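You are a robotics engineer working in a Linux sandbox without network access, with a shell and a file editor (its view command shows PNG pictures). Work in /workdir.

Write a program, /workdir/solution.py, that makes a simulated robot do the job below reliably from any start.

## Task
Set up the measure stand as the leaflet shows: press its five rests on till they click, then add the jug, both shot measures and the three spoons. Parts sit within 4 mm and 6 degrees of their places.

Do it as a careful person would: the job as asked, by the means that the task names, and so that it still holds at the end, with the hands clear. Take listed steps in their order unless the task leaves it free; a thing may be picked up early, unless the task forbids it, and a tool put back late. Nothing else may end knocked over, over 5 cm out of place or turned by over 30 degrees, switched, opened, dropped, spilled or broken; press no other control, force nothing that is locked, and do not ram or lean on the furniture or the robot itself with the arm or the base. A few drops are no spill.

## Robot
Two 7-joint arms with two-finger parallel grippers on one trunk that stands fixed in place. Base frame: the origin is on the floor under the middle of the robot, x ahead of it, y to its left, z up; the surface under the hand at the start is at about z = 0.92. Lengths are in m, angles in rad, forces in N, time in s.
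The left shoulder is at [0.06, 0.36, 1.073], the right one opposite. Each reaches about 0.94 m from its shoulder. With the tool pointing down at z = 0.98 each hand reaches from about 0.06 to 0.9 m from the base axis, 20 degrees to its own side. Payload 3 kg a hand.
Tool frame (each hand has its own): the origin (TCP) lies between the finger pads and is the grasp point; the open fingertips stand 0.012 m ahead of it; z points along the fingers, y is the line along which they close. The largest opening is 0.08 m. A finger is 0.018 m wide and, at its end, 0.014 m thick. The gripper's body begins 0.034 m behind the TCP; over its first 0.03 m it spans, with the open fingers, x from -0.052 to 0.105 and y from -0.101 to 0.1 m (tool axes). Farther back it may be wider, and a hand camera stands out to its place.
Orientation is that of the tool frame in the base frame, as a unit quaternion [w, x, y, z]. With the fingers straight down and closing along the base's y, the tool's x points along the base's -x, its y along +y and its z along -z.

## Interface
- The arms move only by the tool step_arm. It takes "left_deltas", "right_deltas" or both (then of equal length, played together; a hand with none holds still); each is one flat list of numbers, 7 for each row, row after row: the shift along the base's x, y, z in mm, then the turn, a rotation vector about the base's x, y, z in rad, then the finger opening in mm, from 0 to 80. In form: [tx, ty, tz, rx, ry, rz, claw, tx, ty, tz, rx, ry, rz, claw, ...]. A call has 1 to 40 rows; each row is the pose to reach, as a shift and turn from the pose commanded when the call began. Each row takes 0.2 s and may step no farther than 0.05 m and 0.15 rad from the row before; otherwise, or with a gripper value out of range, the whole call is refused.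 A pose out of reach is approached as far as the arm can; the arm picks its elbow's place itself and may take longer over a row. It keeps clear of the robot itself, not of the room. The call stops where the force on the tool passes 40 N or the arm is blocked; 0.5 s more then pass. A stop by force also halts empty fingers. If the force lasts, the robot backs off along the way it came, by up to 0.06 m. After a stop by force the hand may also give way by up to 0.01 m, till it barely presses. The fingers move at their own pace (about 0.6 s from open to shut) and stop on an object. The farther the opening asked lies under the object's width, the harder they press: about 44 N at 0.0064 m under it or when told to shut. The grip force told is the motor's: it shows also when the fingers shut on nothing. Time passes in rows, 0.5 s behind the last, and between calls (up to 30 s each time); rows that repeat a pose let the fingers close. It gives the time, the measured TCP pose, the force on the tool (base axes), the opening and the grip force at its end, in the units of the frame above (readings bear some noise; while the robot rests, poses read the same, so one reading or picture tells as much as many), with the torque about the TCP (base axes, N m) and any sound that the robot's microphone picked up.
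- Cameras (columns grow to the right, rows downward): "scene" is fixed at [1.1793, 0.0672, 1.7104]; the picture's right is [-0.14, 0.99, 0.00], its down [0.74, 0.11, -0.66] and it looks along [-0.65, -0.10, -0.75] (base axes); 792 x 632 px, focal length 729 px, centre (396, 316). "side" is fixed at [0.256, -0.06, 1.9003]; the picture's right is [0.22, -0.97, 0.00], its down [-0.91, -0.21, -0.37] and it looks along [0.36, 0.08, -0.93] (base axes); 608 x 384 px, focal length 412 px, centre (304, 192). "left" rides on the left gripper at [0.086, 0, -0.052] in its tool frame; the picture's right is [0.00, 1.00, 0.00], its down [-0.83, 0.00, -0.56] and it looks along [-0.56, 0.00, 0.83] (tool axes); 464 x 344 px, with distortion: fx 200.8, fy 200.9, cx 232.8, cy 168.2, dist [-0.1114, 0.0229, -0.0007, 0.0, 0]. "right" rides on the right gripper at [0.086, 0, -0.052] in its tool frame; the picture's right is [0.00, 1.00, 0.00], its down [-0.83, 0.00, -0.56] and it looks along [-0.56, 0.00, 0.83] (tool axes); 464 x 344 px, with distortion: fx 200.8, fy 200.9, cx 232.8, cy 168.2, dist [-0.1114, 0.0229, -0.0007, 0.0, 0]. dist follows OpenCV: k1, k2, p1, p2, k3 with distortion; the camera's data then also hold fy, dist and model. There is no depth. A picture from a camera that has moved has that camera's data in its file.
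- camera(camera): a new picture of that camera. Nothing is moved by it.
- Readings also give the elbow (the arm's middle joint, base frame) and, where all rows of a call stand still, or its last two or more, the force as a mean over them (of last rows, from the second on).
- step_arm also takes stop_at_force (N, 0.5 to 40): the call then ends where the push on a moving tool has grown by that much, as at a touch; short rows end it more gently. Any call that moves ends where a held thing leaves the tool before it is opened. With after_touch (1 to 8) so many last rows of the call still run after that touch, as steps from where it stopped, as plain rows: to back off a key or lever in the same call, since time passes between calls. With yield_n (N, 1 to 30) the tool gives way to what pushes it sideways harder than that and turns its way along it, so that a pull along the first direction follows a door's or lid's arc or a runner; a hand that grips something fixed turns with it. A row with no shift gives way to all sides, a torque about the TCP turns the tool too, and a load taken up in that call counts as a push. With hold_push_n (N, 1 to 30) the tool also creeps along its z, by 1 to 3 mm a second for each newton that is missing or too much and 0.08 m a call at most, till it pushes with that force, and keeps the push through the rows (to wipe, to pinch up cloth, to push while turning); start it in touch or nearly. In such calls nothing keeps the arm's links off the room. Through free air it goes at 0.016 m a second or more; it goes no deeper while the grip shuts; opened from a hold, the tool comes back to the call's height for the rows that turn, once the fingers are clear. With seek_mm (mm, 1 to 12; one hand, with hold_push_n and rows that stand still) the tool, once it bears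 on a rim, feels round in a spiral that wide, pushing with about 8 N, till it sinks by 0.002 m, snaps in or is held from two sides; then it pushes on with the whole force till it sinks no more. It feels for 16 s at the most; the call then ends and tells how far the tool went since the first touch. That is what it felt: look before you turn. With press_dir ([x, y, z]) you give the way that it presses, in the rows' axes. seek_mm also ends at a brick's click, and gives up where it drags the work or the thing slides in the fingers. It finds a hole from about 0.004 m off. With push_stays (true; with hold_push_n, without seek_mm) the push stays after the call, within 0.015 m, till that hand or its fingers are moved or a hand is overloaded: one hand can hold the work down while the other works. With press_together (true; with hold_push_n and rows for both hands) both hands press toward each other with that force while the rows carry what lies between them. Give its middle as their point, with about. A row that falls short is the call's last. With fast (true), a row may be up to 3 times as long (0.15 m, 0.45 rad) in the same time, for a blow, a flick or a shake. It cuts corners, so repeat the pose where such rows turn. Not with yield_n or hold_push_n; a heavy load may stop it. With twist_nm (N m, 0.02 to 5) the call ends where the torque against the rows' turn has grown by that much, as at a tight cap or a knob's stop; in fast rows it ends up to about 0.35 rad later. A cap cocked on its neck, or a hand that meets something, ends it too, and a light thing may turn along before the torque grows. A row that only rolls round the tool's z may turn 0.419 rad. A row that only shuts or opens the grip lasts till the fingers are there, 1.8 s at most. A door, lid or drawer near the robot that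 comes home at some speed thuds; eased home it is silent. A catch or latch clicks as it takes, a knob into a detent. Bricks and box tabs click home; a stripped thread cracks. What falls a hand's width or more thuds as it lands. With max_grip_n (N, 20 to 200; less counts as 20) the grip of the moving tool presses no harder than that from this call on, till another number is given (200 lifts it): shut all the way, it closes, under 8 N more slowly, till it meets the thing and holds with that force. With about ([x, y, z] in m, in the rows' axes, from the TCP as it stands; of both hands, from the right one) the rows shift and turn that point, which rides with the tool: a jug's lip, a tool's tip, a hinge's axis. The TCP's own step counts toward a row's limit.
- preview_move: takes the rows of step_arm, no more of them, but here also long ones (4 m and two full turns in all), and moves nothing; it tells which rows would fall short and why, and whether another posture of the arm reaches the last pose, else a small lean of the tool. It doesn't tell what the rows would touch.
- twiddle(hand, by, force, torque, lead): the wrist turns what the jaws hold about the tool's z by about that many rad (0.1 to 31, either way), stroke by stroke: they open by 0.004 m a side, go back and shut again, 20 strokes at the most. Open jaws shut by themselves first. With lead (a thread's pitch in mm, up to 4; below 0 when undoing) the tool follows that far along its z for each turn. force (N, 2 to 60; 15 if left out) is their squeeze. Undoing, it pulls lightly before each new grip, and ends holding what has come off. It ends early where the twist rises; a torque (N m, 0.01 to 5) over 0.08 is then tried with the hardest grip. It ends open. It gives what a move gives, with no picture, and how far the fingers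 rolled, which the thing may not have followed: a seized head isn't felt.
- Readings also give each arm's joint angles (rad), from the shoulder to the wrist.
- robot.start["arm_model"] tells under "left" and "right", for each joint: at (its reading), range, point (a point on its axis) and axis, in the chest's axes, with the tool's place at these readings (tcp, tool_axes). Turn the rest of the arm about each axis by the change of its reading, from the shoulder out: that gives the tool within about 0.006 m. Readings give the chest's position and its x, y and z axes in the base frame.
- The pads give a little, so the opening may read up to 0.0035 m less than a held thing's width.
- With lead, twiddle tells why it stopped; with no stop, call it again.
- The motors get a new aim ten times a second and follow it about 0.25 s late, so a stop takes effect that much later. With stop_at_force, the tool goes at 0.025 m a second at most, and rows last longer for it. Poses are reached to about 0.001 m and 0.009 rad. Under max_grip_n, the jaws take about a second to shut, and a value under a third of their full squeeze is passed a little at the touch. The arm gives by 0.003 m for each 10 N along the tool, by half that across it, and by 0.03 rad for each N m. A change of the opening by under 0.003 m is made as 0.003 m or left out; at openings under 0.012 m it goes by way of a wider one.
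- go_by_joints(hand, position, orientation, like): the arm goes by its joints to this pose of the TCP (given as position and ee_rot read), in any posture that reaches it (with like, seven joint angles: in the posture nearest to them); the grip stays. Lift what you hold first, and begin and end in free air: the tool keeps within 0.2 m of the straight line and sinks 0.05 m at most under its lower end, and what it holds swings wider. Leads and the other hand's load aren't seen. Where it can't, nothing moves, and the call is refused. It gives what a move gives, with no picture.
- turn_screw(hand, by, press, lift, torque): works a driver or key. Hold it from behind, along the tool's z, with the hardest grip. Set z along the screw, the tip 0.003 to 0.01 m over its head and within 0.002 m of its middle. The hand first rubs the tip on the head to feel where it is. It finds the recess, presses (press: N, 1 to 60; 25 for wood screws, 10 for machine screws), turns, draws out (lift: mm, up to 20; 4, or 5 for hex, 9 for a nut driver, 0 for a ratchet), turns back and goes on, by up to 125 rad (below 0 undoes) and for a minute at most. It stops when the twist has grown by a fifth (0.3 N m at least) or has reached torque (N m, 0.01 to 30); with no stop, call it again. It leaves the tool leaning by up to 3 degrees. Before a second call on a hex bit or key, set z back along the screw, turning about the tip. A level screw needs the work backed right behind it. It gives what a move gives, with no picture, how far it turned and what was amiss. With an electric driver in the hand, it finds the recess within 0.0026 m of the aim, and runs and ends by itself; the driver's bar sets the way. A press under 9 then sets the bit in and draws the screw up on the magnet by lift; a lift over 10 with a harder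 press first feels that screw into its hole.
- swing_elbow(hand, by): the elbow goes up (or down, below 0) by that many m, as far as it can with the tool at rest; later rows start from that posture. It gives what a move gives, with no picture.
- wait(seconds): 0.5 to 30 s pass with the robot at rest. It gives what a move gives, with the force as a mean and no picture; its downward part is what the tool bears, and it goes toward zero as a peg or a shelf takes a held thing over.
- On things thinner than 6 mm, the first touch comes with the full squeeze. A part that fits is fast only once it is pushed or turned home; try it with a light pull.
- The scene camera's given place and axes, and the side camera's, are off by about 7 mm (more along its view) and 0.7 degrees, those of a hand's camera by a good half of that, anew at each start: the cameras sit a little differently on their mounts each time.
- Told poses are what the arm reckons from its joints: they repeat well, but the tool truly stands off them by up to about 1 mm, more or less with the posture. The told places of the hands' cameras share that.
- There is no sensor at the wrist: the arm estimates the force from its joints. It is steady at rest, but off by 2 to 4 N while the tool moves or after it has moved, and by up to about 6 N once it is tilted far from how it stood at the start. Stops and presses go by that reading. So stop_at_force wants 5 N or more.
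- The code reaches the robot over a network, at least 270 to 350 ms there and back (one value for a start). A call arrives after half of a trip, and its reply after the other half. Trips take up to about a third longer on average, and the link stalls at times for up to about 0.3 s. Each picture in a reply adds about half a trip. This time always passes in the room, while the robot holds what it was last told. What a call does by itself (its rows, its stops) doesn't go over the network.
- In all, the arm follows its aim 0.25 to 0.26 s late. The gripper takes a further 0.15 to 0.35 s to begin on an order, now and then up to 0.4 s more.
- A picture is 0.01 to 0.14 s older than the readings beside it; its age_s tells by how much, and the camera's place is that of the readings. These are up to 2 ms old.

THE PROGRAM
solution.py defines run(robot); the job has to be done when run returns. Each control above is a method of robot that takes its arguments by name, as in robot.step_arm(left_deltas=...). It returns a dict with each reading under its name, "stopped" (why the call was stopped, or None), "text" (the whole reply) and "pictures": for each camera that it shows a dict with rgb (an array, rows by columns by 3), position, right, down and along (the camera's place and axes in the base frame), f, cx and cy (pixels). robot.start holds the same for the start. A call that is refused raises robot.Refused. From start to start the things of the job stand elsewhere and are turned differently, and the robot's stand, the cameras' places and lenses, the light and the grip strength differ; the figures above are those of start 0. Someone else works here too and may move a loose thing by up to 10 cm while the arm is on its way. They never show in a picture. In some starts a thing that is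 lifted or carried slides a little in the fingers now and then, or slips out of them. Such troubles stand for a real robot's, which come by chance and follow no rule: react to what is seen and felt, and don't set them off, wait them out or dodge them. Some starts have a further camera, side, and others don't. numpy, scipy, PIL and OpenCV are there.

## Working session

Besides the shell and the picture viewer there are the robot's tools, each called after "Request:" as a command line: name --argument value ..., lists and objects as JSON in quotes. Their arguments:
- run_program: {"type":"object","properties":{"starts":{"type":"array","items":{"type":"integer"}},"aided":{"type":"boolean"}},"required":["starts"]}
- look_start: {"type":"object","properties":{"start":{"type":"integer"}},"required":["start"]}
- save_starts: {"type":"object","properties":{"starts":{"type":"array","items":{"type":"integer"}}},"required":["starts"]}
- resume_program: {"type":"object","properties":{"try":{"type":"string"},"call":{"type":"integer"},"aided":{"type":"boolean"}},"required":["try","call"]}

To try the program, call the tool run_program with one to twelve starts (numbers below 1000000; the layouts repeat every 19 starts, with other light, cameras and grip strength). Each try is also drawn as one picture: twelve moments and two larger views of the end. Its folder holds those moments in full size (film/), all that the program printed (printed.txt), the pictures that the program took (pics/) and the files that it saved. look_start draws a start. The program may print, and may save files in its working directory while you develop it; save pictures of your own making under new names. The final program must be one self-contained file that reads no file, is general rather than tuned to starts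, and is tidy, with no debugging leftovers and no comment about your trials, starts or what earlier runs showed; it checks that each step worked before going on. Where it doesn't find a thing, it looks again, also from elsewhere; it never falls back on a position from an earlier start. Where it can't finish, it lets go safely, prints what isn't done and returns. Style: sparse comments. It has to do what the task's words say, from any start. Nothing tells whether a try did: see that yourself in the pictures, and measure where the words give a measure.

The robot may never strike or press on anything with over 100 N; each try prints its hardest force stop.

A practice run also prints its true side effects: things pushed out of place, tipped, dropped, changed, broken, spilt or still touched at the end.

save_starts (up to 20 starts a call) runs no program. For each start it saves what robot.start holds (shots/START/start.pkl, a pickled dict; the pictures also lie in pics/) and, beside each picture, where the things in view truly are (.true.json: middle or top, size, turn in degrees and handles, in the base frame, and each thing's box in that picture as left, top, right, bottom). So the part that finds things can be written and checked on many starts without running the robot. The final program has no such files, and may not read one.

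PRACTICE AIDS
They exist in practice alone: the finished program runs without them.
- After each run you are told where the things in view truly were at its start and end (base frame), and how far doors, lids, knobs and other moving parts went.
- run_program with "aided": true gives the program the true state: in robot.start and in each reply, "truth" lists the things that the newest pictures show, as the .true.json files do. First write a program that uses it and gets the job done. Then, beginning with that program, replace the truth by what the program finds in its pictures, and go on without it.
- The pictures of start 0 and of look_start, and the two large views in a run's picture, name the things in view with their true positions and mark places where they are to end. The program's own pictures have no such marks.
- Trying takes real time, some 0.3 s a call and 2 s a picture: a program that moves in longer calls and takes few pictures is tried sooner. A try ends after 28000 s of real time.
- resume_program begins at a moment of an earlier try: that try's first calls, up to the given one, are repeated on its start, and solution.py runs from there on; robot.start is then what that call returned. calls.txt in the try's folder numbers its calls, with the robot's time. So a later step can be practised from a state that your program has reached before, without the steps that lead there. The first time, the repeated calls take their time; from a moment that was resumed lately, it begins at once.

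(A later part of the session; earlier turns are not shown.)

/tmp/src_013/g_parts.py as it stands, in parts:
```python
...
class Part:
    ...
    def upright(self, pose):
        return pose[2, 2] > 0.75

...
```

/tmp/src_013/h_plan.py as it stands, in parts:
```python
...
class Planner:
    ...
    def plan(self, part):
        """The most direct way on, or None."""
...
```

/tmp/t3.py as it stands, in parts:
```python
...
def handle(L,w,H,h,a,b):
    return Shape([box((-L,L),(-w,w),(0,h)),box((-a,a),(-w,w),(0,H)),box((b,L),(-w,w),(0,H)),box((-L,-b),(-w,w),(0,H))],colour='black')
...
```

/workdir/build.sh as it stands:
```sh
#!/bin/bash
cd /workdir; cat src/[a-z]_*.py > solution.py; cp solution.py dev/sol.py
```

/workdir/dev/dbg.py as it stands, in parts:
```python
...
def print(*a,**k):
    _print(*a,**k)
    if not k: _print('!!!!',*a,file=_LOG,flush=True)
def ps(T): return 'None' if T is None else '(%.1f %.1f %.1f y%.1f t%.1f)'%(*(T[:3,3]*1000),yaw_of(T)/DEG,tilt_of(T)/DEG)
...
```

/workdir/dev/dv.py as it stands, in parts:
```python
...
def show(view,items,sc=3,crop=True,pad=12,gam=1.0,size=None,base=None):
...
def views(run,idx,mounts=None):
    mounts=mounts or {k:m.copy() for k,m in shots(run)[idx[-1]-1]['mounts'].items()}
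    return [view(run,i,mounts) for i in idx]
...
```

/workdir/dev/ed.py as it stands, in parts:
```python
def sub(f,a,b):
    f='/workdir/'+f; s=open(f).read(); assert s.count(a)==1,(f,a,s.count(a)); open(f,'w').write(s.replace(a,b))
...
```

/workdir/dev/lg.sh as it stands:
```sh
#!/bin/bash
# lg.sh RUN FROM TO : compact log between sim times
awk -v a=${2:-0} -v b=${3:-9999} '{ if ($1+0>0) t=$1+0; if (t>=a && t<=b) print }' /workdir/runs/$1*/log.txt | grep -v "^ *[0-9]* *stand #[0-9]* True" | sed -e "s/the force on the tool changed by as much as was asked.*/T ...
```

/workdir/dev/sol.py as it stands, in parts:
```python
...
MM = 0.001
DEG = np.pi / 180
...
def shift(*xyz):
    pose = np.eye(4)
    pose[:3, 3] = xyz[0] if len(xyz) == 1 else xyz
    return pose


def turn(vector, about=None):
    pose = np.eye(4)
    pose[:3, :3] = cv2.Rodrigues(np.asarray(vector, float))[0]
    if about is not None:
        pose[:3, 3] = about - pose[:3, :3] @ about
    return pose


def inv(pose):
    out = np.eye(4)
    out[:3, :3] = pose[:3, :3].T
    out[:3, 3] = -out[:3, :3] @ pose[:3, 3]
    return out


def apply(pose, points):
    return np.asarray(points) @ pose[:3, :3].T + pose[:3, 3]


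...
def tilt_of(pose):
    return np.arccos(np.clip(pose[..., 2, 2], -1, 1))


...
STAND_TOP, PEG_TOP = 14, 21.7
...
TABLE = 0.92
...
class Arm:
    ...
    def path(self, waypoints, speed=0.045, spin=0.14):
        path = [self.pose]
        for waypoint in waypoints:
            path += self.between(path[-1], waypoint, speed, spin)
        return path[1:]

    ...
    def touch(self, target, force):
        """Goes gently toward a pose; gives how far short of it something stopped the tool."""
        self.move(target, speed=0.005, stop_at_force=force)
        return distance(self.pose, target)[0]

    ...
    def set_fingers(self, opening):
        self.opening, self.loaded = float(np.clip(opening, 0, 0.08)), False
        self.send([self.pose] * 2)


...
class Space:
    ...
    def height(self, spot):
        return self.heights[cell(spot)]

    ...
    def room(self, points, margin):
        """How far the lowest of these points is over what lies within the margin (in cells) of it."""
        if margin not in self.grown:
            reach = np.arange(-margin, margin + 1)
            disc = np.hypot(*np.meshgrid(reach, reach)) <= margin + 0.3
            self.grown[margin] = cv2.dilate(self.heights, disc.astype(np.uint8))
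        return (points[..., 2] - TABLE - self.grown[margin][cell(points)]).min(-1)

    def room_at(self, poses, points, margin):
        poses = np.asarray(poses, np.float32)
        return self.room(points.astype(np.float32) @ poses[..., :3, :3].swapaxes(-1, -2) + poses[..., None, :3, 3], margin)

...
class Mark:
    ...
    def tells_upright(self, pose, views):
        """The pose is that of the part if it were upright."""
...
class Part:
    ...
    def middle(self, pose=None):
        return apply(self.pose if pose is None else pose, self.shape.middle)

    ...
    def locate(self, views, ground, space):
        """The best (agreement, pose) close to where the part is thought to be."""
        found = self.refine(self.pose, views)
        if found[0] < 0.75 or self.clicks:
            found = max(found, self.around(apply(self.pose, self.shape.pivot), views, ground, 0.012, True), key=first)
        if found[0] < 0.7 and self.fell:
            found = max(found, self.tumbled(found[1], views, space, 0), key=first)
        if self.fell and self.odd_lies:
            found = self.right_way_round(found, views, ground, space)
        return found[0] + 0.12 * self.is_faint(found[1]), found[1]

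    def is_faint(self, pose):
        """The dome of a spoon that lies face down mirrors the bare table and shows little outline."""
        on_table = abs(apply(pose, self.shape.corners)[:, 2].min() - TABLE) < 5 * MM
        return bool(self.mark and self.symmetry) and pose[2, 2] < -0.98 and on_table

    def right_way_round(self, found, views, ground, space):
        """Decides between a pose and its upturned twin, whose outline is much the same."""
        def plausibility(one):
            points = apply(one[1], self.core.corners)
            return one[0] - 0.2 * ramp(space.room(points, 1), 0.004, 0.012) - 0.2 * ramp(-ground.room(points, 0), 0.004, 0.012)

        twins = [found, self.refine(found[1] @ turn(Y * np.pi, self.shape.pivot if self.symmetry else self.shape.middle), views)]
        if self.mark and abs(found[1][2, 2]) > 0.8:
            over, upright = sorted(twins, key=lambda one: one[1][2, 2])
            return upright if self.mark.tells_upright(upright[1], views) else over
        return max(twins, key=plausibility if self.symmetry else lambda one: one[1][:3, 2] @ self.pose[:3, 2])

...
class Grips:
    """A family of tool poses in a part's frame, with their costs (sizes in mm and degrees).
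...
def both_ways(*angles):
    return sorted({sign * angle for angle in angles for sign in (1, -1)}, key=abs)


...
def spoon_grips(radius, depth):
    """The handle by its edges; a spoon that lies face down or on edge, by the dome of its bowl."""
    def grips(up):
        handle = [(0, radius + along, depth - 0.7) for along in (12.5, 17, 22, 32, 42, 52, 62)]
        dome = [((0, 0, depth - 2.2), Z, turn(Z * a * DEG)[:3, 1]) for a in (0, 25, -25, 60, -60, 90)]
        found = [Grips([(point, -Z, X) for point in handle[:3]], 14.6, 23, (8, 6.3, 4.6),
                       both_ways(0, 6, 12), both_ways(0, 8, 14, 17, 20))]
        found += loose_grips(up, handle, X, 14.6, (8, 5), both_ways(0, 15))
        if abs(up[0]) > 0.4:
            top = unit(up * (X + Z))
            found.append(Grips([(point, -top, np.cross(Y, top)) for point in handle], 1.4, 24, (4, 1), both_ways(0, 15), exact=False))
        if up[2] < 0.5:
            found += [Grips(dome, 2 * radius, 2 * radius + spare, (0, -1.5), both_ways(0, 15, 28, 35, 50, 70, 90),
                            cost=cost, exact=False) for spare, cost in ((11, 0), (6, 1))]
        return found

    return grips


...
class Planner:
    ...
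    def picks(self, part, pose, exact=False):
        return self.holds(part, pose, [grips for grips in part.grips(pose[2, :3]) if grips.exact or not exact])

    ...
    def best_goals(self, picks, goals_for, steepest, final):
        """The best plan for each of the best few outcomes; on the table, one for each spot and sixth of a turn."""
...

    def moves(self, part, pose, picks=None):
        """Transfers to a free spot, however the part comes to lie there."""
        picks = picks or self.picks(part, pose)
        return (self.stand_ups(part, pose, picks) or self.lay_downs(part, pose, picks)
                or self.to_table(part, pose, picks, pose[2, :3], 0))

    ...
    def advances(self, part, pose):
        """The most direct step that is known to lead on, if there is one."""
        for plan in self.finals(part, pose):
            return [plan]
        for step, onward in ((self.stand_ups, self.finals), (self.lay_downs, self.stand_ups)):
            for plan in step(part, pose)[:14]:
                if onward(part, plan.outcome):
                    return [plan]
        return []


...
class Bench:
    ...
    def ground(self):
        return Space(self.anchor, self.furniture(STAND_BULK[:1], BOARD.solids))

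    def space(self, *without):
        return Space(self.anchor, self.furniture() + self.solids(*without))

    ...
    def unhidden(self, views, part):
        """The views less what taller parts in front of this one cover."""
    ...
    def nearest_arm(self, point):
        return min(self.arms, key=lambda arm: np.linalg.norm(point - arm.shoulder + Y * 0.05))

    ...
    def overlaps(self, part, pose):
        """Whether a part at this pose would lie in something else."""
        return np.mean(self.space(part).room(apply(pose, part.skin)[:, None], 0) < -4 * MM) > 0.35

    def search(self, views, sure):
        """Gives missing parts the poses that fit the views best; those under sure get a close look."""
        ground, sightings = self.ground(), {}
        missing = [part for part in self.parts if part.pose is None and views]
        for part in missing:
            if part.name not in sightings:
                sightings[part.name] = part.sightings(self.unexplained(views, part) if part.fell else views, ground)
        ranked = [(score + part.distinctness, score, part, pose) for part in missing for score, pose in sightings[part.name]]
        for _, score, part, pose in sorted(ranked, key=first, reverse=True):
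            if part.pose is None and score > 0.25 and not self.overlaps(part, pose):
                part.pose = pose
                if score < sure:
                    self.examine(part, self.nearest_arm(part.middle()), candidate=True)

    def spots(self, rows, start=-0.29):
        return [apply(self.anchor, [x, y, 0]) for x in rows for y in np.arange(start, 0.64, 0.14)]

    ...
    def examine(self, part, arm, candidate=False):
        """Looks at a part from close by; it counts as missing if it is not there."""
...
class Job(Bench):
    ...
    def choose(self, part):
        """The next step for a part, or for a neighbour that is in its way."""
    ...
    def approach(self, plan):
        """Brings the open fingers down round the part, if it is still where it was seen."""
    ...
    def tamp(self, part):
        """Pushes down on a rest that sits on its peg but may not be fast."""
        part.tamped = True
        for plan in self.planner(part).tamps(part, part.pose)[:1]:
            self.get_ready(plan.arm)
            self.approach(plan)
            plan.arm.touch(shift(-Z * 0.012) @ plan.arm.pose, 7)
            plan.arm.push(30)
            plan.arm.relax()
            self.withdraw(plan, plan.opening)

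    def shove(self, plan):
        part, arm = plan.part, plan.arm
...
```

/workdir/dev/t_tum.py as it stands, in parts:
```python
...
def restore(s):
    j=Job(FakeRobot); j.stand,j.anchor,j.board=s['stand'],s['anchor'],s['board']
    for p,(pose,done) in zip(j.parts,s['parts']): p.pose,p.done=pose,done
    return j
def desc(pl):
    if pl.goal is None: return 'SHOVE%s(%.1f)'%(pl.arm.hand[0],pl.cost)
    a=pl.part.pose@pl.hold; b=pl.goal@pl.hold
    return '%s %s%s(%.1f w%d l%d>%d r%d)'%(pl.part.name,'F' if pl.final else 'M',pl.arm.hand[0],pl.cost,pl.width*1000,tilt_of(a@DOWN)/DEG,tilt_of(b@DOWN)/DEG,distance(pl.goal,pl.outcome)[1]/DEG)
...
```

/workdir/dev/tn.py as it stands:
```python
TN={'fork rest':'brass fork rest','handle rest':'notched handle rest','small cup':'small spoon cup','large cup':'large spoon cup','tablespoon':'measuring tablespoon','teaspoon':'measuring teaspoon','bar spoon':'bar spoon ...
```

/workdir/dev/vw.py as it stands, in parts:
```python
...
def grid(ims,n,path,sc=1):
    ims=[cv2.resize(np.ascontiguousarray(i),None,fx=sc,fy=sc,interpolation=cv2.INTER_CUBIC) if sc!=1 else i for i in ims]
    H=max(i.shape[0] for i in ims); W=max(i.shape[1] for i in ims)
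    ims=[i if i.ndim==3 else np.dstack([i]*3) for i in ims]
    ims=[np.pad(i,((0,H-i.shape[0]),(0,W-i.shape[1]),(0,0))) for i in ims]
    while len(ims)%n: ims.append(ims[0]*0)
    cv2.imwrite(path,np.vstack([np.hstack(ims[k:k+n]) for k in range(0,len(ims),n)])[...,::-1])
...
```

```bash
cd /workdir
W=150 dev/lg.sh 017_start74 1179 1800 | grep -v "tumbled\|SENSE\|search #\|stand #" | head -80
```

```text
1179 ex tablespoon r #115 0.72 (-28.3 201.2 0.1 y4.4 t12.2) err[1, -1, -3] ty-85.0 tt12 
1179 no forcing plan
1179 === SCENARIO single measure
1200 ex single measure l #118 0.82 (34.5 309.1 0.0 y-1.4 t0.3) err[-1, 1, -1] ty-176.0 tt0 
1200 MOVE single measure l c3.8 (34.5 309.2 26.0 y-15.7 t24.1) -> (-127.8 258.4 24.4 y-12.7 t51.3) w37/50 r15
1231     . l {sf: 6} (-127.4 258.4 25.3 y-12.5 t51.1) F [-2.0, -1.7, 0.1] TOUCH
1243 ex single measure l #123 0.68 (-148.8 255.6 20.0 y78.5 t91.7) err[-2, 1, 0] ty-99.0 tt90 
1243 MOVE single measure l c4.7 (-135.8 253.5 27.7 y-8.9 t20.0) -> (-135.5 265.6 23.4 y51.1 t42.8) w37/49 r25
1257     . l {} (-135.7 253.8 48.8 y-7.9 t19.1) F [0.1, -1.0, 2.6] the held thing left the tool; the commanded pose is now the measured o  
1257 FELL single measure (-148.8 255.6 41.4 y79.0 t92.6)
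1257 LOSE single measure 0.68
!!!! forcing single measure: it slipped out of the fingers
1260 MISSING single measure ['single measure']
1283 ex? single measure l #131 0.66 (-132.1 269.7 20.0 y46.6 t92.5) err[-2, 0, 0] ty85.0 tt90 
1283 MOVE single measure l c4.3 (-119.0 268.6 27.9 y-5.2 t26.0) -> (-138.7 252.7 23.7 y-80.2 t36.0) w37/49 r26
1311     . l {sf: 6} (-138.6 252.4 25.9 y-80.6 t35.7) F [-2.0, 0.0, 0.9] TOUCH
1314 LOSE single measure 0.72
1314 === FORCED
1314 MISSING single measure ['single measure']
1340 ex? single measure l #140 0.79 (-140.7 244.0 26.9 y-153.6 t178.4) err[-2, 1, 0] ty-56.0 tt180 
1340 === STATE single measure 180 178
1340 MOVE single measure l c3.6 (-140.7 243.9 26.6 y-74.3 t25.6) -> (-139.2 248.0 26.1 y-78.8 t46.5) w37/50 r20
1365     . l {} (-139.6 247.7 46.5 y-79.3 t46.8) F [-1.1, 3.3, 2.9] the held thing left the tool; the commanded pose is now the measured o  
1365 FELL single measure (-139.6 247.4 46.6 y-174.7 t109.7)
1365 LOSE single measure 0.79
!!!! The single measure: it slipped out of the fingers
1368 MISSING single measure ['single measure']
1394 ex? single measure l #148 0.60 (-20.3 203.2 -0.5 y17.5 t31.7) err[105, -28, -8] ty-43.0 tt90 
1405 MOVE tablespoon r c0.3 (-31.9 241.4 16.1 y94.6 t1.5) -> (-320.3 143.6 17.3 y94.6 t1.2) w15/27 r2
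1442     . r {sf: 6} (-320.8 143.8 17.0 y94.7 t1.1) F [-0.2, 1.2, 0.7] TOUCH
1445 === RESULT single measure from 180 OK 90 131s
1445 === SCENARIO small cup
1457 ex small cup r #153 0.91 (-175.5 -155.4 8.3 y4.9 t1.3) err[0, 0, -1] ty-90.0 tt0 
1457 MOVE small cup r c4.8 (-176.0 -155.3 29.2 y-42.6 t31.0) -> (-319.6 -10.0 21.2 y90.1 t45.1) w33/44 r15
1494     . r {sf: 6} (-319.4 -10.3 21.4 y90.1 t45.1) F [-1.1, 0.9, -0.3] TOUCH
1504 UNWIND right [-0.8 -0.7  0.1  2.3  0.1  1.5 -0.7]
1505   -> [-0.6 -0.7  0.   2.3  0.   1.5 -0.6]
1517 ex small cup r #158 0.85 (-319.3 -24.7 17.0 y178.7 t90.2) err[0, 0, 0] ty-1.0 tt90 
1517 no forcing plan
1517 === SCENARIO handle rest
1529 ex handle rest r #161 0.88 (-160.3 -209.3 15.5 y27.5 t90.0) err[1, 0, 0] ty54.0 tt90 
1529 no forcing plan
1529 === SCENARIO large cup
1541 ex large cup r #164 0.89 (-175.0 -95.2 7.6 y-1.2 t1.0) err[1, 0, -1] ty-90.0 tt0 
1541 MOVE large cup r c5.2 (-175.0 -94.9 27.1 y35.4 t42.4) -> (-150.0 258.9 25.6 y12.2 t34.5) w43/54 r15
1573     . r {sf: 6} (-149.9 258.6 26.4 y12.1 t34.3) F [0.0, 0.9, 0.5] TOUCH
1596 ex large cup l #169 0.72 (-139.2 253.0 22.2 y-93.3 t89.9) err[-1, 1, 0] ty-85.0 tt90 
1596 MOVE large cup l c4.8 (-150.2 251.9 30.3 y-174.4 t20.0) -> (-115.3 293.4 19.0 y-54.4 t44.5) w43/55 r26
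1636     . l {sf: 6} (-114.6 293.9 23.6 y-53.9 t44.4) F [-2.7, 0.2, -0.1] TOUCH
1636   down [0.7 0.5 4.6]
1639 LOSE large cup 0.72
1639 === FORCED
1639 MISSING large cup ['large cup']
1665 ex? large cup l #178 0.84 (-120.4 308.5 18.7 y121.5 t179.2)  
1665 === STATE large cup None 179
1665 MOVE large cup l c6.3 (-120.4 308.6 20.1 y83.4 t29.3) -> (-130.1 262.6 24.4 y10.8 t50.2) w43/54 r10
1704     . l {sf: 6} (-130.4 263.4 25.7 y10.9 t50.1) F [-2.8, -1.7, 1.6] TOUCH
1719 ex large cup l #183 0.85 (-114.9 263.2 17.9 y-69.5 t58.4) err[0, 0, 0] ty172.0 tt58 
1719 === RESULT large cup from None OK 58 80s
!!!! The stand is set up.
1726 end real 1826 cpu 255 pics 183
```

```bash
cd /workdir; for s in 73 75 76 77 78 79; do echo "--- $s"; grep -A3 "=== SCENARIO handle rest" runs/017_start$s/log.txt | cut -c1-140; done; echo; W=150 dev/lg.sh 017_start78 421 600 | grep -v "tumbled\|SENSE\|search #\|stand #" | head -40; grep -B2 -h "slid in\|slipped out" runs/017_*/log.txt | grep -v "^--" | cut -c1-150 | head -40
```

```text
--- 73
 704 === SCENARIO handle rest
 715 examine handle rest r #93 0.86 (-220.3 -230.6 11.7 y133.5 t84.1) err[0, 0, -1] ty-180.0 tt84 
 715 no forcing plan
 715 === SCENARIO single measure
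--- 75
1345 === SCENARIO handle rest
1356 examine handle rest r #169 0.76 (-183.2 -186.8 14.7 y-85.3 t89.4) err[2, 0, 0] ty-178.0 tt90 
1356 no forcing plan
!!!! The stand is set up.
--- 76
1550 === SCENARIO handle rest
1568 examine handle rest r #176 0.87 (-153.4 -247.4 13.5 y-174.4 t90.4) err[0, 0, -2] ty-3.0 tt90 
1568 no forcing plan
!!!! The stand is set up.
--- 77
 790 === SCENARIO handle rest
 801 examine handle rest r #117 0.82 (-152.4 -273.6 20.2 y7.6 t113.6) err[1, 1, -1] ty-82.0 tt111 
 801 no forcing plan
 801 === SCENARIO small cup
--- 78
 595 === SCENARIO handle rest
 614 examine handle rest r #90 0.89 (-154.1 -211.0 14.9 y-15.5 t89.7) err[0, 1, 0] ty26.0 tt90 
 614 no forcing plan
 614 === SCENARIO small cup
--- 79
1410 === SCENARIO handle rest
1422 examine handle rest r #195 0.83 (-147.3 -246.4 10.3 y-29.3 t85.3) err[-1, 0, -2] ty-2.0 tt87 
1422 no forcing plan
1422 === SCENARIO small cup

 421 ex teaspoon l #63 0.70 (-139.8 194.5 1.6 y-11.1 t9.4) err[0, -1, 0] ty-100.0 tt9 
 421 no forcing plan
 421 === SCENARIO single measure
 433 ex single measure l #66 0.77 (-27.0 354.3 0.1 y2.8 t1.2) err[0, 0, 0] ty103.0 tt0 
 433 MOVE single measure l c4.6 (-26.4 354.4 26.1 y-160.3 t25.2) -> (-110.5 372.0 23.6 y-40.0 t53.2) w37/50 r13
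 465     . l {} (-108.8 371.7 45.3 y-42.1 t51.4) F [-1.3, 1.0, 1.9] the held thing left the tool; the commanded pose is now the measured o  
 465 FELL single measure (-127.4 388.5 38.8 y121.1 t75.4)
 465 LOSE single measure 0.77
!!!! forcing single measure: it slipped out of the fingers
 468 MISSING single measure ['single measure']
 492 ex? single measure l #74 0.78 (-118.4 396.5 -0.0 y-2.2 t1.4) err[0, -1, 0] ty-157.0 tt0 
 492 MOVE single measure l c5.3 (-117.8 396.5 25.9 y-159.2 t25.3) -> (-312.1 76.8 23.6 y-161.2 t53.4) w37/50 r13
 540 ex single measure l #79 0.71 (-293.9 82.5 18.9 y61.0 t90.5) err[1, 0, 0] ty-76.0 tt90 
 540 MOVE single measure l c4.3 (-306.6 79.4 25.9 y-166.4 t10.0) -> (-318.5 73.8 22.9 y-76.4 t54.0) w37/49 r25
 567     . l {} (-310.7 78.1 49.0 y-143.5 t6.2) F [0.8, -0.1, 0.9] the held thing left the tool; the commanded pose is now the measured o  
 567 FELL single measure (-299.0 86.7 46.0 y84.0 t106.7)
 567 LOSE single measure 0.71
!!!! forcing single measure: it slipped out of the fingers
 570 MISSING single measure ['single measure']
 595 ex? single measure l #87 0.78 (-256.7 84.0 -0.3 y1.0 t0.9) err[0, 0, 0] ty130.0 tt0 
 595 no forcing plan
 595 === SCENARIO handle rest
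 908   held #107 gap 11.0 0.24/0.39 err[-10, 7, 2] ty100.0 tt83 SLID t82 err[-8, 6, -4] ty100.0 tt83
 908 ASIDE jug (-373.8 176.8 47.9 y-147.1 t82.5)
!!!! The jug: it slid in the fingers
1257 FELL single measure (-148.8 255.6 41.4 y79.0 t92.6)
1257 LOSE single measure 0.68
!!!! forcing single measure: it slipped out of the fingers
1365 FELL single measure (-139.6 247.4 46.6 y-174.7 t109.7)
1365 LOSE single measure 0.79
!!!! The single measure: it slipped out of the fingers
 261 ASIDE jug (-330.1 39.8 18.6 y-127.5 t12.1)
 267     . l {'stop_at_force': 6} (-290.1 50.7 116.0 y-86.9 t1.4) F [-0.7, 0.1, 0.3] the force on the tool changed by as much as was asked; the comman
!!!! The jug: it slid in the fingers
 436     . l {'stop_at_force': 6} (-245.6 251.8 30.4 y-60.5 t17.6) F [-1.0, -1.2, -1.5] the force on the tool changed by as much as was asked; the com
 436   down [ 0.6  0.3 14.1]
!!!! forcing teaspoon: it slid in the fingers
 253   held #40 gap 11.8 0.29/0.47 err[-4, 9, 2] ty121.0 tt83 SLID t82 err[-5, 7, 13] ty121.0 tt83
 253 ASIDE jug (-335.2 404.8 70.8 y-117.0 t82.3)
!!!! The jug: it slid in the fingers
 381   held #56 gap 14.3 0.52/0.66 err[1, 1, 1] ty-160.0 tt109 SLID t104 err[2, 1, -25] ty-160.0 tt109
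 381 ASIDE teaspoon (-240.2 219.6 77.6 y111.9 t104.4)
!!!! forcing teaspoon: it slid in the fingers
 465 FELL single measure (-127.4 388.5 38.8 y121.1 t75.4)
 465 LOSE single measure 0.77
!!!! forcing single measure: it slipped out of the fingers
 567 FELL single measure (-299.0 86.7 46.0 y84.0 t106.7)
 567 LOSE single measure 0.71
!!!! forcing single measure: it slipped out of the fingers
 787   held #112 gap 40.8 0.33/0.76 err[0, 0, 12] ty-2.0 tt94 SLID t94 err[-1, 1, 0] ty-2.0 tt94
 787 ASIDE large cup (-321.3 -69.4 30.1 y-178.3 t94.2)
!!!! The large cup: it slid in the fingers
```

```bash
cd /workdir; export OMP_NUM_THREADS=1; cat dev/ed.py; python3 - <<'E'
import sys; sys.path.insert(0,'dev')
from ed import *
sub('g_parts','''        if self.fell and self.odd_lies:
            found = self.right_way_round(found, views, ground, space)
        return found[0] + 0.12 * self.is_faint(found[1]), found[1]

    def is_faint(self, pose):
        """The dome of a spoon that lies face down mirrors the bare table and shows little outline."""
        on_table = abs(apply(pose, self.shape.corners)[:, 2].min() - TABLE) < 5 * MM
        return bool(self.mark and self.symmetry) and pose[2, 2] < -0.98 and on_table
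''','''        if self.fell and self.odd_lies:
            found = self.right_way_round(found, views, ground, space)
        return self.on_its_rim(found, ground)

    def face_down(self, pose):
        return self.name in ("tablespoon", "teaspoon") and pose[2, 2] < -0.9

    def on_its_rim(self, found, ground):
        """Levels a spoon that lies face down on the ground. Its dome mirrors that and shows little outline."""
        score, pose = found
        rim = apply(pose, self.shape.pivot)
        floor = TABLE + ground.height(rim)
        if not self.face_down(pose) or abs(rim[2] - floor) > 6 * MM:
            return found
        pose = turn(pose[:3, 1] * np.arctan(pose[2, 0] / pose[2, 2]), rim) @ pose
        return score + 0.12, shift(Z * (floor - apply(pose, self.core.corners)[:, 2].min())) @ pose
''')
sub('g_parts','''            return upright if self.mark.tells_upright(upright[1], views) else over
''','''            sunk = ground.room(apply(upright[1], self.core.corners), 0) < -7 * MM
            return upright if self.mark.tells_upright(upright[1], views) and not sunk else over
''')
sub('g_parts','''    """The handle by its edges; a spoon that lies face down or on edge, by the dome of its bowl."""''','''    """The handle by its edges, or by its faces if it lies on edge; a spoon that lies face down also by its dome."""''')
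sub('g_parts','''        dome = [((0, 0, depth - 2.2), Z, turn(Z * a * DEG)[:3, 1]) for a in (0, 25, -25, 60, -60, 90)]
''','''        dome = [((0, 0, depth - 1.8), Z, turn(Z * a * DEG)[:3, 0]) for a in (0, 20, -20)]
''')
sub('g_parts','''        if up[2] < 0.5:
            found += [Grips(dome, 2 * radius, 2 * radius + spare, (0, -1.5), both_ways(0, 15, 28, 35, 50, 70, 90),
                            cost=cost, exact=False) for spare, cost in ((11, 0), (6, 1))]
''','''        if up[2] < -0.9:
            found += [Grips(dome, 2 * radius, 2 * radius + spare, (0,), (0,), cost=cost, exact=False)
                      for spare, cost in ((11, 3), (6, 4))]
''')
sub('h_plan','''    def moves(self, part, pose, picks=None):
''','''    def perches(self, part, pose):
        """Transfers that lay a face-down spoon on the stand's front edge, so that its handle juts out."""
        if not part.face_down(pose):
            return []
        goals = np.array([self.stand @ shift(-0.036, y, STAND_TOP * MM) @ turn(Z * yaw * DEG) @ part.odd_lies[0]
                          for y in np.arange(-0.14, 0.15, 0.01) for yaw in (90, 70, 110)])
        goals = goals[self.space.room_at(goals, part.skin, 2) > -2 * MM]
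        return self.best_goals(self.picks(part, pose), lambda hold: [(goals, goals, 0)], 40, False)

    def moves(self, part, pose, picks=None):
''')
sub('h_plan','''        for step, onward in ((self.stand_ups, self.finals), (self.lay_downs, self.stand_ups)):
''','''        for step, onward in ((self.stand_ups, self.finals), (self.lay_downs, self.stand_ups), (self.perches, self.stand_ups)):
''')
sub('j_job','''        self.approach(plan)
        arm.set_fingers(0)
''','''        self.approach(plan)
        if part.face_down(part.pose) and plan.width > 0.02:
            # Only the very foot of a dome gives a hold.
            arm.touch(shift(-Z * 4 * MM) @ arm.pose, 6)
            plan.hold = inv(part.pose) @ arm.pose
        arm.set_fingers(0)
''')
sub('i_bench','''                if score < sure:
                    self.examine(part, self.nearest_arm(part.middle()), candidate=True)
''','''                if score < sure:
                    self.examine(part, self.nearest_arm(part.middle()), candidate=True)
                if part.pose is not None and self.overlaps(part, part.pose):
                    part.pose, part.seen_by = None, []
''')
E
./build.sh; cat > dev/t_perch.py <<'E'
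from t_tum import *
for run,k,idx in [('017_start72',6,[36,37,38]),('017_start72',6,[40,41,42]),('017_start72',6,[44,45,46]),('017_start72',6,[48,49,50])]+eval(sys.argv[1]):
    V=views(run,idx); j=restore(V[0].s); part=j.parts[k]; part.fell=True
    t=[t for s in V for t in s.s['truth'] if t['name']==TN[part.name]][0]
    sc,pose=part.locate(j.unhidden(V,part),j.ground(),j.space(part)); part.pose=pose
    print(run,part.name,'%.2f'%sc,np.round((part.middle()-t['centre'])*1000),'tilt %.0f/%d'%(tilt_of(pose)/DEG,t['tilt']),'roll %.2f'%pose[2,0])
    for _ in range(3):
        t0=time.time()
        try: pl=j.choose(part)
        except Trouble as e: print(e); break
        print('    ',desc(pl),ps(inv(j.stand)@pl.outcome),'%.0fs'%(time.time()-t0))
        if pl.final: break
        pl.part.pose=pl.outcome
E
grep -h "^ *[0-9]* examine.* t[ae][ab][sl].*tt1[78]" runs/017_start7[24569]/log.txt | awk '{print $3,$5,$6,$11}' | tr '\n' ';' ; cd dev; python3 t_perch.py "[]"
```

```text
def sub(f,a,b):
    f='/workdir/'+f; s=open(f).read(); assert s.count(a)==1,(f,a,s.count(a)); open(f,'w').write(s.replace(a,b))
def between(f,a,b,new):
    f='/workdir/'+f; s=open(f).read(); i=s.index(a); k=s.index(b,i) if b else len(s); open(f,'w').write(s[:i]+new+s[k:])
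teaspoon #38 0.67 t168.8);teaspoon #42 0.69 t10.8);teaspoon #46 0.62 t9.5);teaspoon #50 0.65 t9.1);teaspoon #54 0.66 t172.9);teaspoon #58 0.69 t171.5);teaspoon #62 0.70 t7.3);teaspoon #66 0.68 t174.2);teaspoon #70 0.69 t1.5);teaspoon #74 0.67 t170.3);teaspoon #78 0.66 t173.8);teaspoon #82 0.70 t169.9);teaspoon #93 0.67 t170.1);tablespoon #130 0.70 t177.2);tablespoon #134 0.72 t174.2);tablespoon #138 0.68 t177.1);tablespoon #142 0.78 t165.2);tablespoon #146 0.78 t171.7);tablespoon #149 0.72 t174.5);tablespoon #153 0.72 t174.2);tablespoon #157 0.74 t179.3);tablespoon #161 0.71 t176.3);tablespoon #165 0.73 t176.6);tablespoon #169 0.77 t174.1);tablespoon #173 0.75 t172.1);tablespoon #177 0.77 t172.0);tablespoon #181 0.73 t173.1);teaspoon #55 0.63 t4.7);teaspoon #58 0.76 t172.0);teaspoon #62 0.68 t11.0);teaspoon #65 0.72 t8.7);teaspoon #69 0.69 t4.9);teaspoon #72 0.75 t6.7);teaspoon #76 0.66 t164.1);teaspoon #80 0.72 t9.9);teaspoon #83 0.72 t5.6);teaspoon #87 0.68 t10.6);teaspoon #90 0.73 t7.6);teaspoon #94 0.70 t7.4);teaspoon #97 0.73 t7.7);teaspoon #101 0.74 t171.7);teaspoon #105 0.46 t172.7);teaspoon #108 0.75 t7.8);teaspoon #112 0.70 t170.7);teaspoon #79 0.72 t10.4);teaspoon #83 0.74 t170.6);teaspoon #87 0.72 t8.5);teaspoon #91 0.76 t8.6);teaspoon #95 0.75 t9.2);teaspoon #99 0.76 t10.6);teaspoon #103 0.74 t7.3);teaspoon #107 0.77 t8.0);teaspoon #111 0.79 t172.8);teaspoon #115 0.77 t172.5);teaspoon #119 0.70 t175.6);teaspoon #123 0.70 t173.0);teaspoon #127 0.72 t172.6);teaspoon #72 0.78 t6.1);teaspoon #76 0.77 t168.7);teaspoon #80 0.73 t6.9);teaspoon #84 0.73 t172.2);teaspoon #88 0.73 t7.7);teaspoon #92 0.74 t174.0);teaspoon #96 0.70 t173.4);teaspoon #100 0.74 t173.5);teaspoon #104 0.75 t174.0);teaspoon #108 0.72 t173.1);teaspoon #112 0.71 t174.5);teaspoon #116 0.74 t172.5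);teaspoon #120 0.74 t174.0);tablespoon #55 0.54 t62.6);tablespoon #59 0.52 t66.7);tablespoon #63 0.60 t64.1);tablespoon #67 0.60 t65.0);tablespoon #71 0.59 t64.9);tablespoon #117 0.57 t172.7);tablespoon #121 0.58 t172.2);tablespoon #125 0.58 t171.3);tablespoon #129 0.58 t172.2);tablespoon #133 0.60 t171.7);tablespoon #136 0.58 t172.4);tablespoon #140 0.58 t172.3);tablespoon #144 0.61 t171.3);tablespoon #148 0.59 t169.9);017_start72 teaspoon 0.79 [ 0. -2.  2.] tilt 169/179 roll 0.19
     teaspoon Ml(12.7 w27 l17>72 r74) [-216.4  253.3    0.8] yaw 41.6 tilt 9.1 2s
     teaspoon Fr(1.6 w14 l3>6 r0) [  -9.8 -135.    30.2] yaw 0.0 tilt 0.0 0s
017_start72 teaspoon 0.52 [ -1.  -0. -11.] tilt 11/179 roll -0.19
     SHOVEr(1.0) [-280.5  253.9  -12.2] yaw -50.9 tilt 10.8 26s
     SHOVEr(0.5) [-266.3  239.8  -12.1] yaw -50.9 tilt 10.8 26s
     SHOVEr(1.3) [-276.3  257.1  -12.2] yaw -50.9 tilt 10.8 27s
017_start72 teaspoon 0.51 [ -1.   0. -11.] tilt 10/179 roll -0.17
     SHOVEr(0.7) [-269.1  255.1  -12.2] yaw -69.0 tilt 9.5 28s
     SHOVEr(0.7) [-263.9  235.8  -12.2] yaw -69.0 tilt 9.5 26s
     SHOVEr(1.6) [-269.1  255.1  -12.2] yaw -69.0 tilt 9.5 27s
017_start72 teaspoon 0.51 [ -1.   0. -10.] tilt 9/179 roll -0.16
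     SHOVEr(0.5) [-276.4  259.    -9.5] yaw -58.3 tilt 9.1 27s
     SHOVEr(0.6) [-286.4  276.3   -9.6] yaw -58.3 tilt 9.1 28s
     SHOVEr(1.2) [-296.4  293.7   -9.6] yaw -58.3 tilt 9.1 26sTraceback (most recent call last):
  File "<stdin>", line 3, in <module>
  File "/workdir/dev/ed.py", line 2, in sub
    f='/workdir/'+f; s=open(f).read(); assert s.count(a)==1,(f,a,s.count(a)); open(f,'w').write(s.replace(a,b))
                       ~~~~^^^
FileNotFoundError: [Errno 2] No such file or directory: '/workdir/g_parts'
```

```bash
cd /workdir; export OMP_NUM_THREADS=1; cat > dev/ed.py <<'E'
def _p(f): return '/workdir/'+(f if '.' in f else 'src/'+f+'.py')
def sub(f,a,b):
    f=_p(f); s=open(f).read(); assert s.count(a)==1,(f,a,s.count(a)); open(f,'w').write(s.replace(a,b))
def between(f,a,b,new):
    f=_p(f); s=open(f).read(); i=s.index(a); k=s.index(b,i) if b else len(s); open(f,'w').write(s[:i]+new+s[k:])
E
python3 - <<'E'
import sys; sys.path.insert(0,'dev')
from ed import *
between('g_parts','''        return found[0] + 0.12 * self.is_faint''','''    def right_way_round''','''        return self.on_its_rim(found, ground)

    def face_down(self, pose):
        return self.name in ("tablespoon", "teaspoon") and pose[2, 2] < -0.9

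    def on_its_rim(self, found, ground):
        """Levels a spoon that lies face down on the ground. Its dome mirrors that and shows little outline."""
        score, pose = found
        rim = apply(pose, self.shape.pivot)
        floor = TABLE + ground.height(rim)
        if not self.face_down(pose) or abs(rim[2] - floor) > 6 * MM:
            return found
        pose = turn(pose[:3, 1] * np.arctan(pose[2, 0] / pose[2, 2]), rim) @ pose
        return score + 0.12, shift(Z * (floor - apply(pose, self.core.corners)[:, 2].min())) @ pose

''')
sub('g_parts','''            return upright if self.mark.tells_upright(upright[1], views) else over
''','''            sunk = ground.room(apply(upright[1], self.core.corners), 0) < -7 * MM
            return upright if self.mark.tells_upright(upright[1], views) and not sunk else over
''')
sub('g_parts','''    """The handle by its edges; a spoon that lies face down or on edge, by the dome of its bowl."""''','''    """The handle by its edges, or by its faces if it lies on edge; a spoon that lies face down also by its dome."""''')
sub('g_parts','''        dome = [((0, 0, depth - 2.2), Z, turn(Z * a * DEG)[:3, 1]) for a in (0, 25, -25, 60, -60, 90)]
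''','''        dome = [((0, 0, depth - 1.8), Z, turn(Z * a * DEG)[:3, 0]) for a in (0, 20, -20)]
''')
between('g_parts','''        if up[2] < 0.5:
            found += [Grips(dome''','''        return found

    return grips


def bar_spoon''','''        if up[2] < -0.9:
            found += [Grips(dome, 2 * radius, 2 * radius + spare, (0,), (0,), cost=cost, exact=False)
                      for spare, cost in ((11, 3), (6, 4))]
''')
sub('h_plan','''    def moves(self, part, pose, picks=None):
''','''    def perches(self, part, pose):
        """Transfers that lay a face-down spoon on the stand's front edge, so that its handle juts out."""
        if not part.face_down(pose):
            return []
        goals = np.array([self.stand @ shift(-0.036, y, STAND_TOP * MM) @ turn(Z * yaw * DEG) @ part.odd_lies[0]
                          for y in np.arange(-0.14, 0.15, 0.01) for yaw in (90, 70, 110)])
        goals = goals[self.space.room_at(goals, part.skin, 2) > -2 * MM]
        return self.best_goals(self.picks(part, pose), lambda hold: [(goals, goals, 0)], 40, False)

    def moves(self, part, pose, picks=None):
''')
sub('h_plan','''        for step, onward in ((self.stand_ups, self.finals), (self.lay_downs, self.stand_ups)):
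''','''        for step, onward in ((self.stand_ups, self.finals), (self.lay_downs, self.stand_ups), (self.perches, self.stand_ups)):
''')
sub('j_job','''        self.approach(plan)
        arm.set_fingers(0)
''','''        self.approach(plan)
        if part.face_down(part.pose) and plan.width > 0.02:
            # Only the very foot of a dome gives a hold.
            arm.touch(shift(-Z * 4 * MM) @ arm.pose, 6)
            plan.hold = inv(part.pose) @ arm.pose
        arm.set_fingers(0)
''')
sub('i_bench','''                if score < sure:
                    self.examine(part, self.nearest_arm(part.middle()), candidate=True)
''','''                if score < sure:
                    self.examine(part, self.nearest_arm(part.middle()), candidate=True)
                if part.pose is not None and self.overlaps(part, part.pose):
                    part.pose, part.seen_by = None, []
''')
E
./build.sh; cd dev; python3 t_perch.py "[('017_start72',5,[128,129,130]),('017_start72',5,[140,141,142]),('017_start74',6,[53,54,55]),('017_start74',6,[103,104,105]),('017_start75',6,[77,78,79]),('017_start76',6,[70,71,72]),('017_start79',5,[53,54,55]),('017_start79',5,[115,116,117])]"
```

```text
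017_start72 teaspoon 0.79 [-1. -1. -0.] tilt 179/179 roll 0.00
     teaspoon Ml(3.6 w27 l0>0 r0) [-36. 150.  28.] yaw -77.2 tilt 180.0 10s
     teaspoon Ml(17.3 w14 l20>62 r88) [-252.2  264.8    0.8] yaw -64.7 tilt 9.1 2s
     teaspoon Fr(1.7 w14 l3>6 r0) [  -9.8 -135.    30.2] yaw 0.0 tilt 0.0 0s
017_start72 teaspoon 0.81 [-0. -1. -0.] tilt 180/179 roll -0.00
     teaspoon Ml(3.5 w27 l0>0 r0) [-36. 150.  28.] yaw -77.2 tilt 180.0 10s
     teaspoon Ml(17.3 w14 l20>62 r88) [-252.2  264.8    0.8] yaw -64.7 tilt 9.1 2s
     teaspoon Fr(1.7 w14 l3>6 r0) [  -9.8 -135.    30.2] yaw 0.0 tilt 0.0 0s
017_start72 teaspoon 0.74 [-0. -0. -0.] tilt 179/179 roll -0.00
     teaspoon Ml(3.6 w27 l0>0 r0) [-36. 150.  28.] yaw -77.2 tilt 180.0 11s
     teaspoon Ml(17.3 w14 l20>62 r88) [-252.2  264.8    0.8] yaw -64.7 tilt 9.1 2s
     teaspoon Fr(1.7 w14 l3>6 r0) [  -9.8 -135.    30.2] yaw 0.0 tilt 0.0 0s
017_start72 teaspoon 0.77 [-0. -0. -1.] tilt 178/179 roll 0.00
     teaspoon Ml(3.6 w27 l1>0 r0) [-36. 150.  28.] yaw -77.2 tilt 180.0 10s
     teaspoon Ml(17.3 w14 l20>62 r88) [-252.2  264.8    0.8] yaw -64.7 tilt 9.1 2s
     teaspoon Fr(1.7 w14 l3>6 r0) [  -9.8 -135.    30.2] yaw 0.0 tilt 0.0 0s
017_start72 tablespoon 0.82 [1. 1. 0.] tilt 179/180 roll -0.00
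     tablespoon Mr(3.4 w39 l0>0 r0) [-36. 150.  35.] yaw -77.2 tilt 180.0 8s
     tablespoon Mr(14.8 w14 l20>72 r74) [-343.5  -52.2    0.4] yaw -139.8 tilt 12.4 2s
     tablespoon Fr(6.3 w14 l16>20 r0) [  37.3 -135.    23.3] yaw 0.0 tilt 0.0 0s
017_start72 tablespoon 0.90 [1. 0. 0.] tilt 179/180 roll -0.00
     tablespoon Mr(3.5 w39 l0>0 r0) [ -36. -120.   35.] yaw -94.2 tilt 180.0 8s
     tablespoon Mr(15.1 w14 l20>72 r74) [-351.6   -1.9    0.4] yaw -119.7 tilt 12.4 1s
     tablespoon Fr(6.1 w14 l17>17 r0) [  37.3 -135.    23.3] yaw 0.0 tilt 0.0 0s
017_start74 teaspoon 0.75 [-1.  1.  1.] tilt 179/179 roll 0.00
     teaspoon Ml(3.4 w27 l1>0 r0) [-36. 150.  28.] yaw 97.1 tilt 180.0 8s
     teaspoon Ml(17.0 w14 l20>62 r88) [-232.2  244.8    0.8] yaw -64.7 tilt 9.1 2s
     teaspoon Fr(2.1 w14 l2>12 r0) [  -9.8 -135.    30.2] yaw 0.0 tilt 0.0 0s
017_start74 teaspoon 0.58 [-20.  18.   4.] tilt 176/179 roll -0.00
     teaspoon Mr(18.4 w14 l30>69 r74) [-185.1  252.6    0.8] yaw 78.0 tilt 9.1 1s
     teaspoon Fr(1.9 w14 l2>12 r0) [  -9.8 -135.    30.2] yaw 0.0 tilt 0.0 0s
017_start75 teaspoon 0.84 [ 0.  1. -0.] tilt 180/179 roll -0.00
     teaspoon Ml(3.2 w27 l0>0 r0) [-36. 150.  28.] yaw -68.2 tilt 180.0 7s
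     teaspoon Ml(17.8 w14 l20>62 r87) [-316.9 -147.1    0.8] yaw 40.4 tilt 9.2 1s
     teaspoon Fr(1.5 w14 l3>6 r0) [  -9.8 -135.    30.2] yaw 0.0 tilt 0.0 0s
017_start76 teaspoon 0.90 [-0.  1. -0.] tilt 179/179 roll -0.00
     teaspoon Ml(3.4 w27 l0>0 r0) [-36. 150.  28.] yaw 116.6 tilt 180.0 12s
     teaspoon Mr(16.4 w14 l20>62 r88) [-272.3  204.9    0.8] yaw -64.9 tilt 9.1 2s
     teaspoon Fr(1.6 w14 l3>6 r0) [  -9.8 -135.    30.2] yaw 0.0 tilt 0.0 0s
017_start79 tablespoon 0.52 [ 198. -196.   10.] tilt 63/180 roll 0.89
     tablespoon Ml(3.8 w1 l4>19 r43) [-308.3  215.5    0.4] yaw -166.8 tilt 12.4 1s
     tablespoon Fr(8.4 w14 l16>20 r0) [  37.3 -135.    23.3] yaw 0.0 tilt 0.0 0s
017_start79 tablespoon 0.69 [0. 0. 0.] tilt 180/180 roll -0.00
     tablespoon Mr(4.2 w39 l0>0 r0) [ -36. -120.   35.] yaw -116.6 tilt 180.0 8s
     tablespoon Mr(16.6 w14 l26>67 r74) [-3.344e+02  1.679e+02  3.000e-01] yaw -70.6 tilt 12.2 1s
     tablespoon Fr(6.4 w14 l15>14 r0) [  37.3 -135.    23.3] yaw 0.0 tilt 0.0 0s
```

```bash
cd /workdir; export OMP_NUM_THREADS=1; python3 - <<'E'
import sys; sys.path.insert(0,'dev')
from ed import *
sub('h_plan','np.arange(-0.14, 0.15, 0.01)','np.arange(-0.12, 0.13, 0.01)')
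sub('g_parts','''                      for spare, cost in ((11, 3), (6, 4))]
''','''                      for spare, cost in ((11, 3), (6, 4))]
            found.append(Grips([(point, Z, X) for point in handle[3:]], 14.6, 26, (8,), both_ways(45, 54), exact=False))
''')
E
./build.sh; cd dev; python3 t_perch.py "[('017_start72',5,[128,129,130]),('017_start75',6,[77,78,79])]" | tail -16; W=170 ./lg.sh 017_start79 339 440; python3 - <<'E'
from t_tum import *
ims=[]
for run,k,idx in [('017_start74',6,[103,104,105]),('017_start79',5,[53,54,55])]:
    V=views(run,idx); j=restore(V[0].s); part=j.parts[k]; part.fell=True
    sc,pose=part.locate(j.unhidden(V,part),j.ground(),j.space(part))
    ims+=[show(v,[(part.shape,pose)],size=(440,300),pad=45) for v in V[:3]]
grid(ims,3,'/workdir/v/a.png',1)
E
```

```text
017_start72 teaspoon 0.74 [-0. -0. -0.] tilt 179/179 roll -0.00
     teaspoon Mr(3.6 w27 l0>0 r0) [ -36. -120.   28.] yaw -114.2 tilt 180.0 11s
     teaspoon Mr(23.5 w14 l31>70 r88) [-335.1  225.9    0.8] yaw -99.6 tilt 9.1 1s
     teaspoon Fr(1.9 w14 l3>6 r0) [  -9.8 -135.    30.2] yaw 0.0 tilt 0.0 0s
017_start72 teaspoon 0.77 [-0. -0. -1.] tilt 178/179 roll 0.00
     teaspoon Ml(3.6 w27 l1>0 r0) [-36.  40.  28.] yaw -77.2 tilt 180.0 10s
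     teaspoon Ml(22.0 w14 l20>62 r88) [-252.2  264.8    0.8] yaw -64.7 tilt 9.1 1s
     teaspoon Fr(1.7 w14 l3>6 r0) [  -9.8 -135.    30.2] yaw 0.0 tilt 0.0 0s
017_start72 tablespoon 0.82 [1. 1. 0.] tilt 179/180 roll -0.00
     tablespoon Mr(3.4 w39 l0>0 r0) [-36.  30.  35.] yaw -77.2 tilt 180.0 8s
     tablespoon Mr(18.5 w14 l20>59 r87) [-349.9    0.8    0.4] yaw -124.8 tilt 12.4 1s
     tablespoon Fr(6.1 w14 l17>17 r0) [  37.3 -135.    23.3] yaw 0.0 tilt 0.0 0s
017_start75 teaspoon 0.84 [ 0.  1. -0.] tilt 180/179 roll -0.00
     teaspoon Ml(3.2 w27 l0>0 r0) [-36.  40.  28.] yaw -68.2 tilt 180.0 8s
     teaspoon Mr(24.2 w14 l20>62 r87) [-373.6 -108.     0.8] yaw -109.6 tilt 9.1 1s
     teaspoon Fr(1.8 w14 l3>6 r0) [  -9.8 -135.    30.2] yaw 0.0 tilt 0.0 0s
 339 LOSE tablespoon 0.71
 339 === FORCED
 339 MISSING tablespoon ['tablespoon']
 376   tumbled tablespoon #55 0 0.51 (-55.9 77.8 37.0 y177.3 t117.3) err[215, -195, 21] ty92.0 tt180 1s
 376   SENSE tablespoon #55 0.51 t117 -> 0.54 t63
 376 ex? tablespoon l #55 0.54 (-92.8 77.1 17.1 y-171.9 t62.6) err[200, -195, 8] ty92.0 tt180 
 376 search #55 board (-183.5 -139.9 -1.4 y-1.9 t0.1) fo fo ha sm la ta te ba si do ju
 376 === STATE tablespoon 180 63
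 376 MOVE tablespoon l c4.0 (-71.9 34.7 29.3 y-86.1 t7.0) -> (-294.8 172.6 24.2 y-82.0 t19.3) w1/24 r44
 384   hover #56 GONE 0.24 err[200, -195, 8] ty92.0 tt180
!!!! The tablespoon: it is not where it was
 406   tumbled tablespoon #59 0 0.52 (-100.7 82.6 29.4 y-31.4 t66.7) err[195, -126, 5] ty92.0 tt180 1s
 406   SENSE tablespoon #59 0.52 t67 -> 0.52 t67
 406 ex tablespoon r #59 0.52 (-100.7 82.6 29.4 y-31.4 t66.7) err[195, -126, 5] ty92.0 tt180 
 406 MOVE tablespoon r c5.3 (-73.1 120.1 30.9 y76.6 t13.8) -> (-297.7 187.3 32.0 y98.5 t17.5) w1/24 r44
 414   hover #60 GONE 0.23 err[195, -126, 5] ty92.0 tt180
!!!! The tablespoon: it is not where it was
 435   tumbled tablespoon #63 0 0.60 (-89.2 80.6 1.7 y3.5 t64.1) err[200, -122, -2] ty92.0 tt180 1s
 435   SENSE tablespoon #63 0.60 t64 -> 0.60 t64
 435 ex tablespoon l #63 0.60 (-89.2 80.6 1.7 y3.5 t64.1) err[200, -122, -2] ty92.0 tt180 
 435 MOVE tablespoon l c8.4 (-73.1 161.6 28.1 y-88.5 t11.8) -> (-297.7 224.9 39.5 y-96.0 t25.3) w1/24 r44
```

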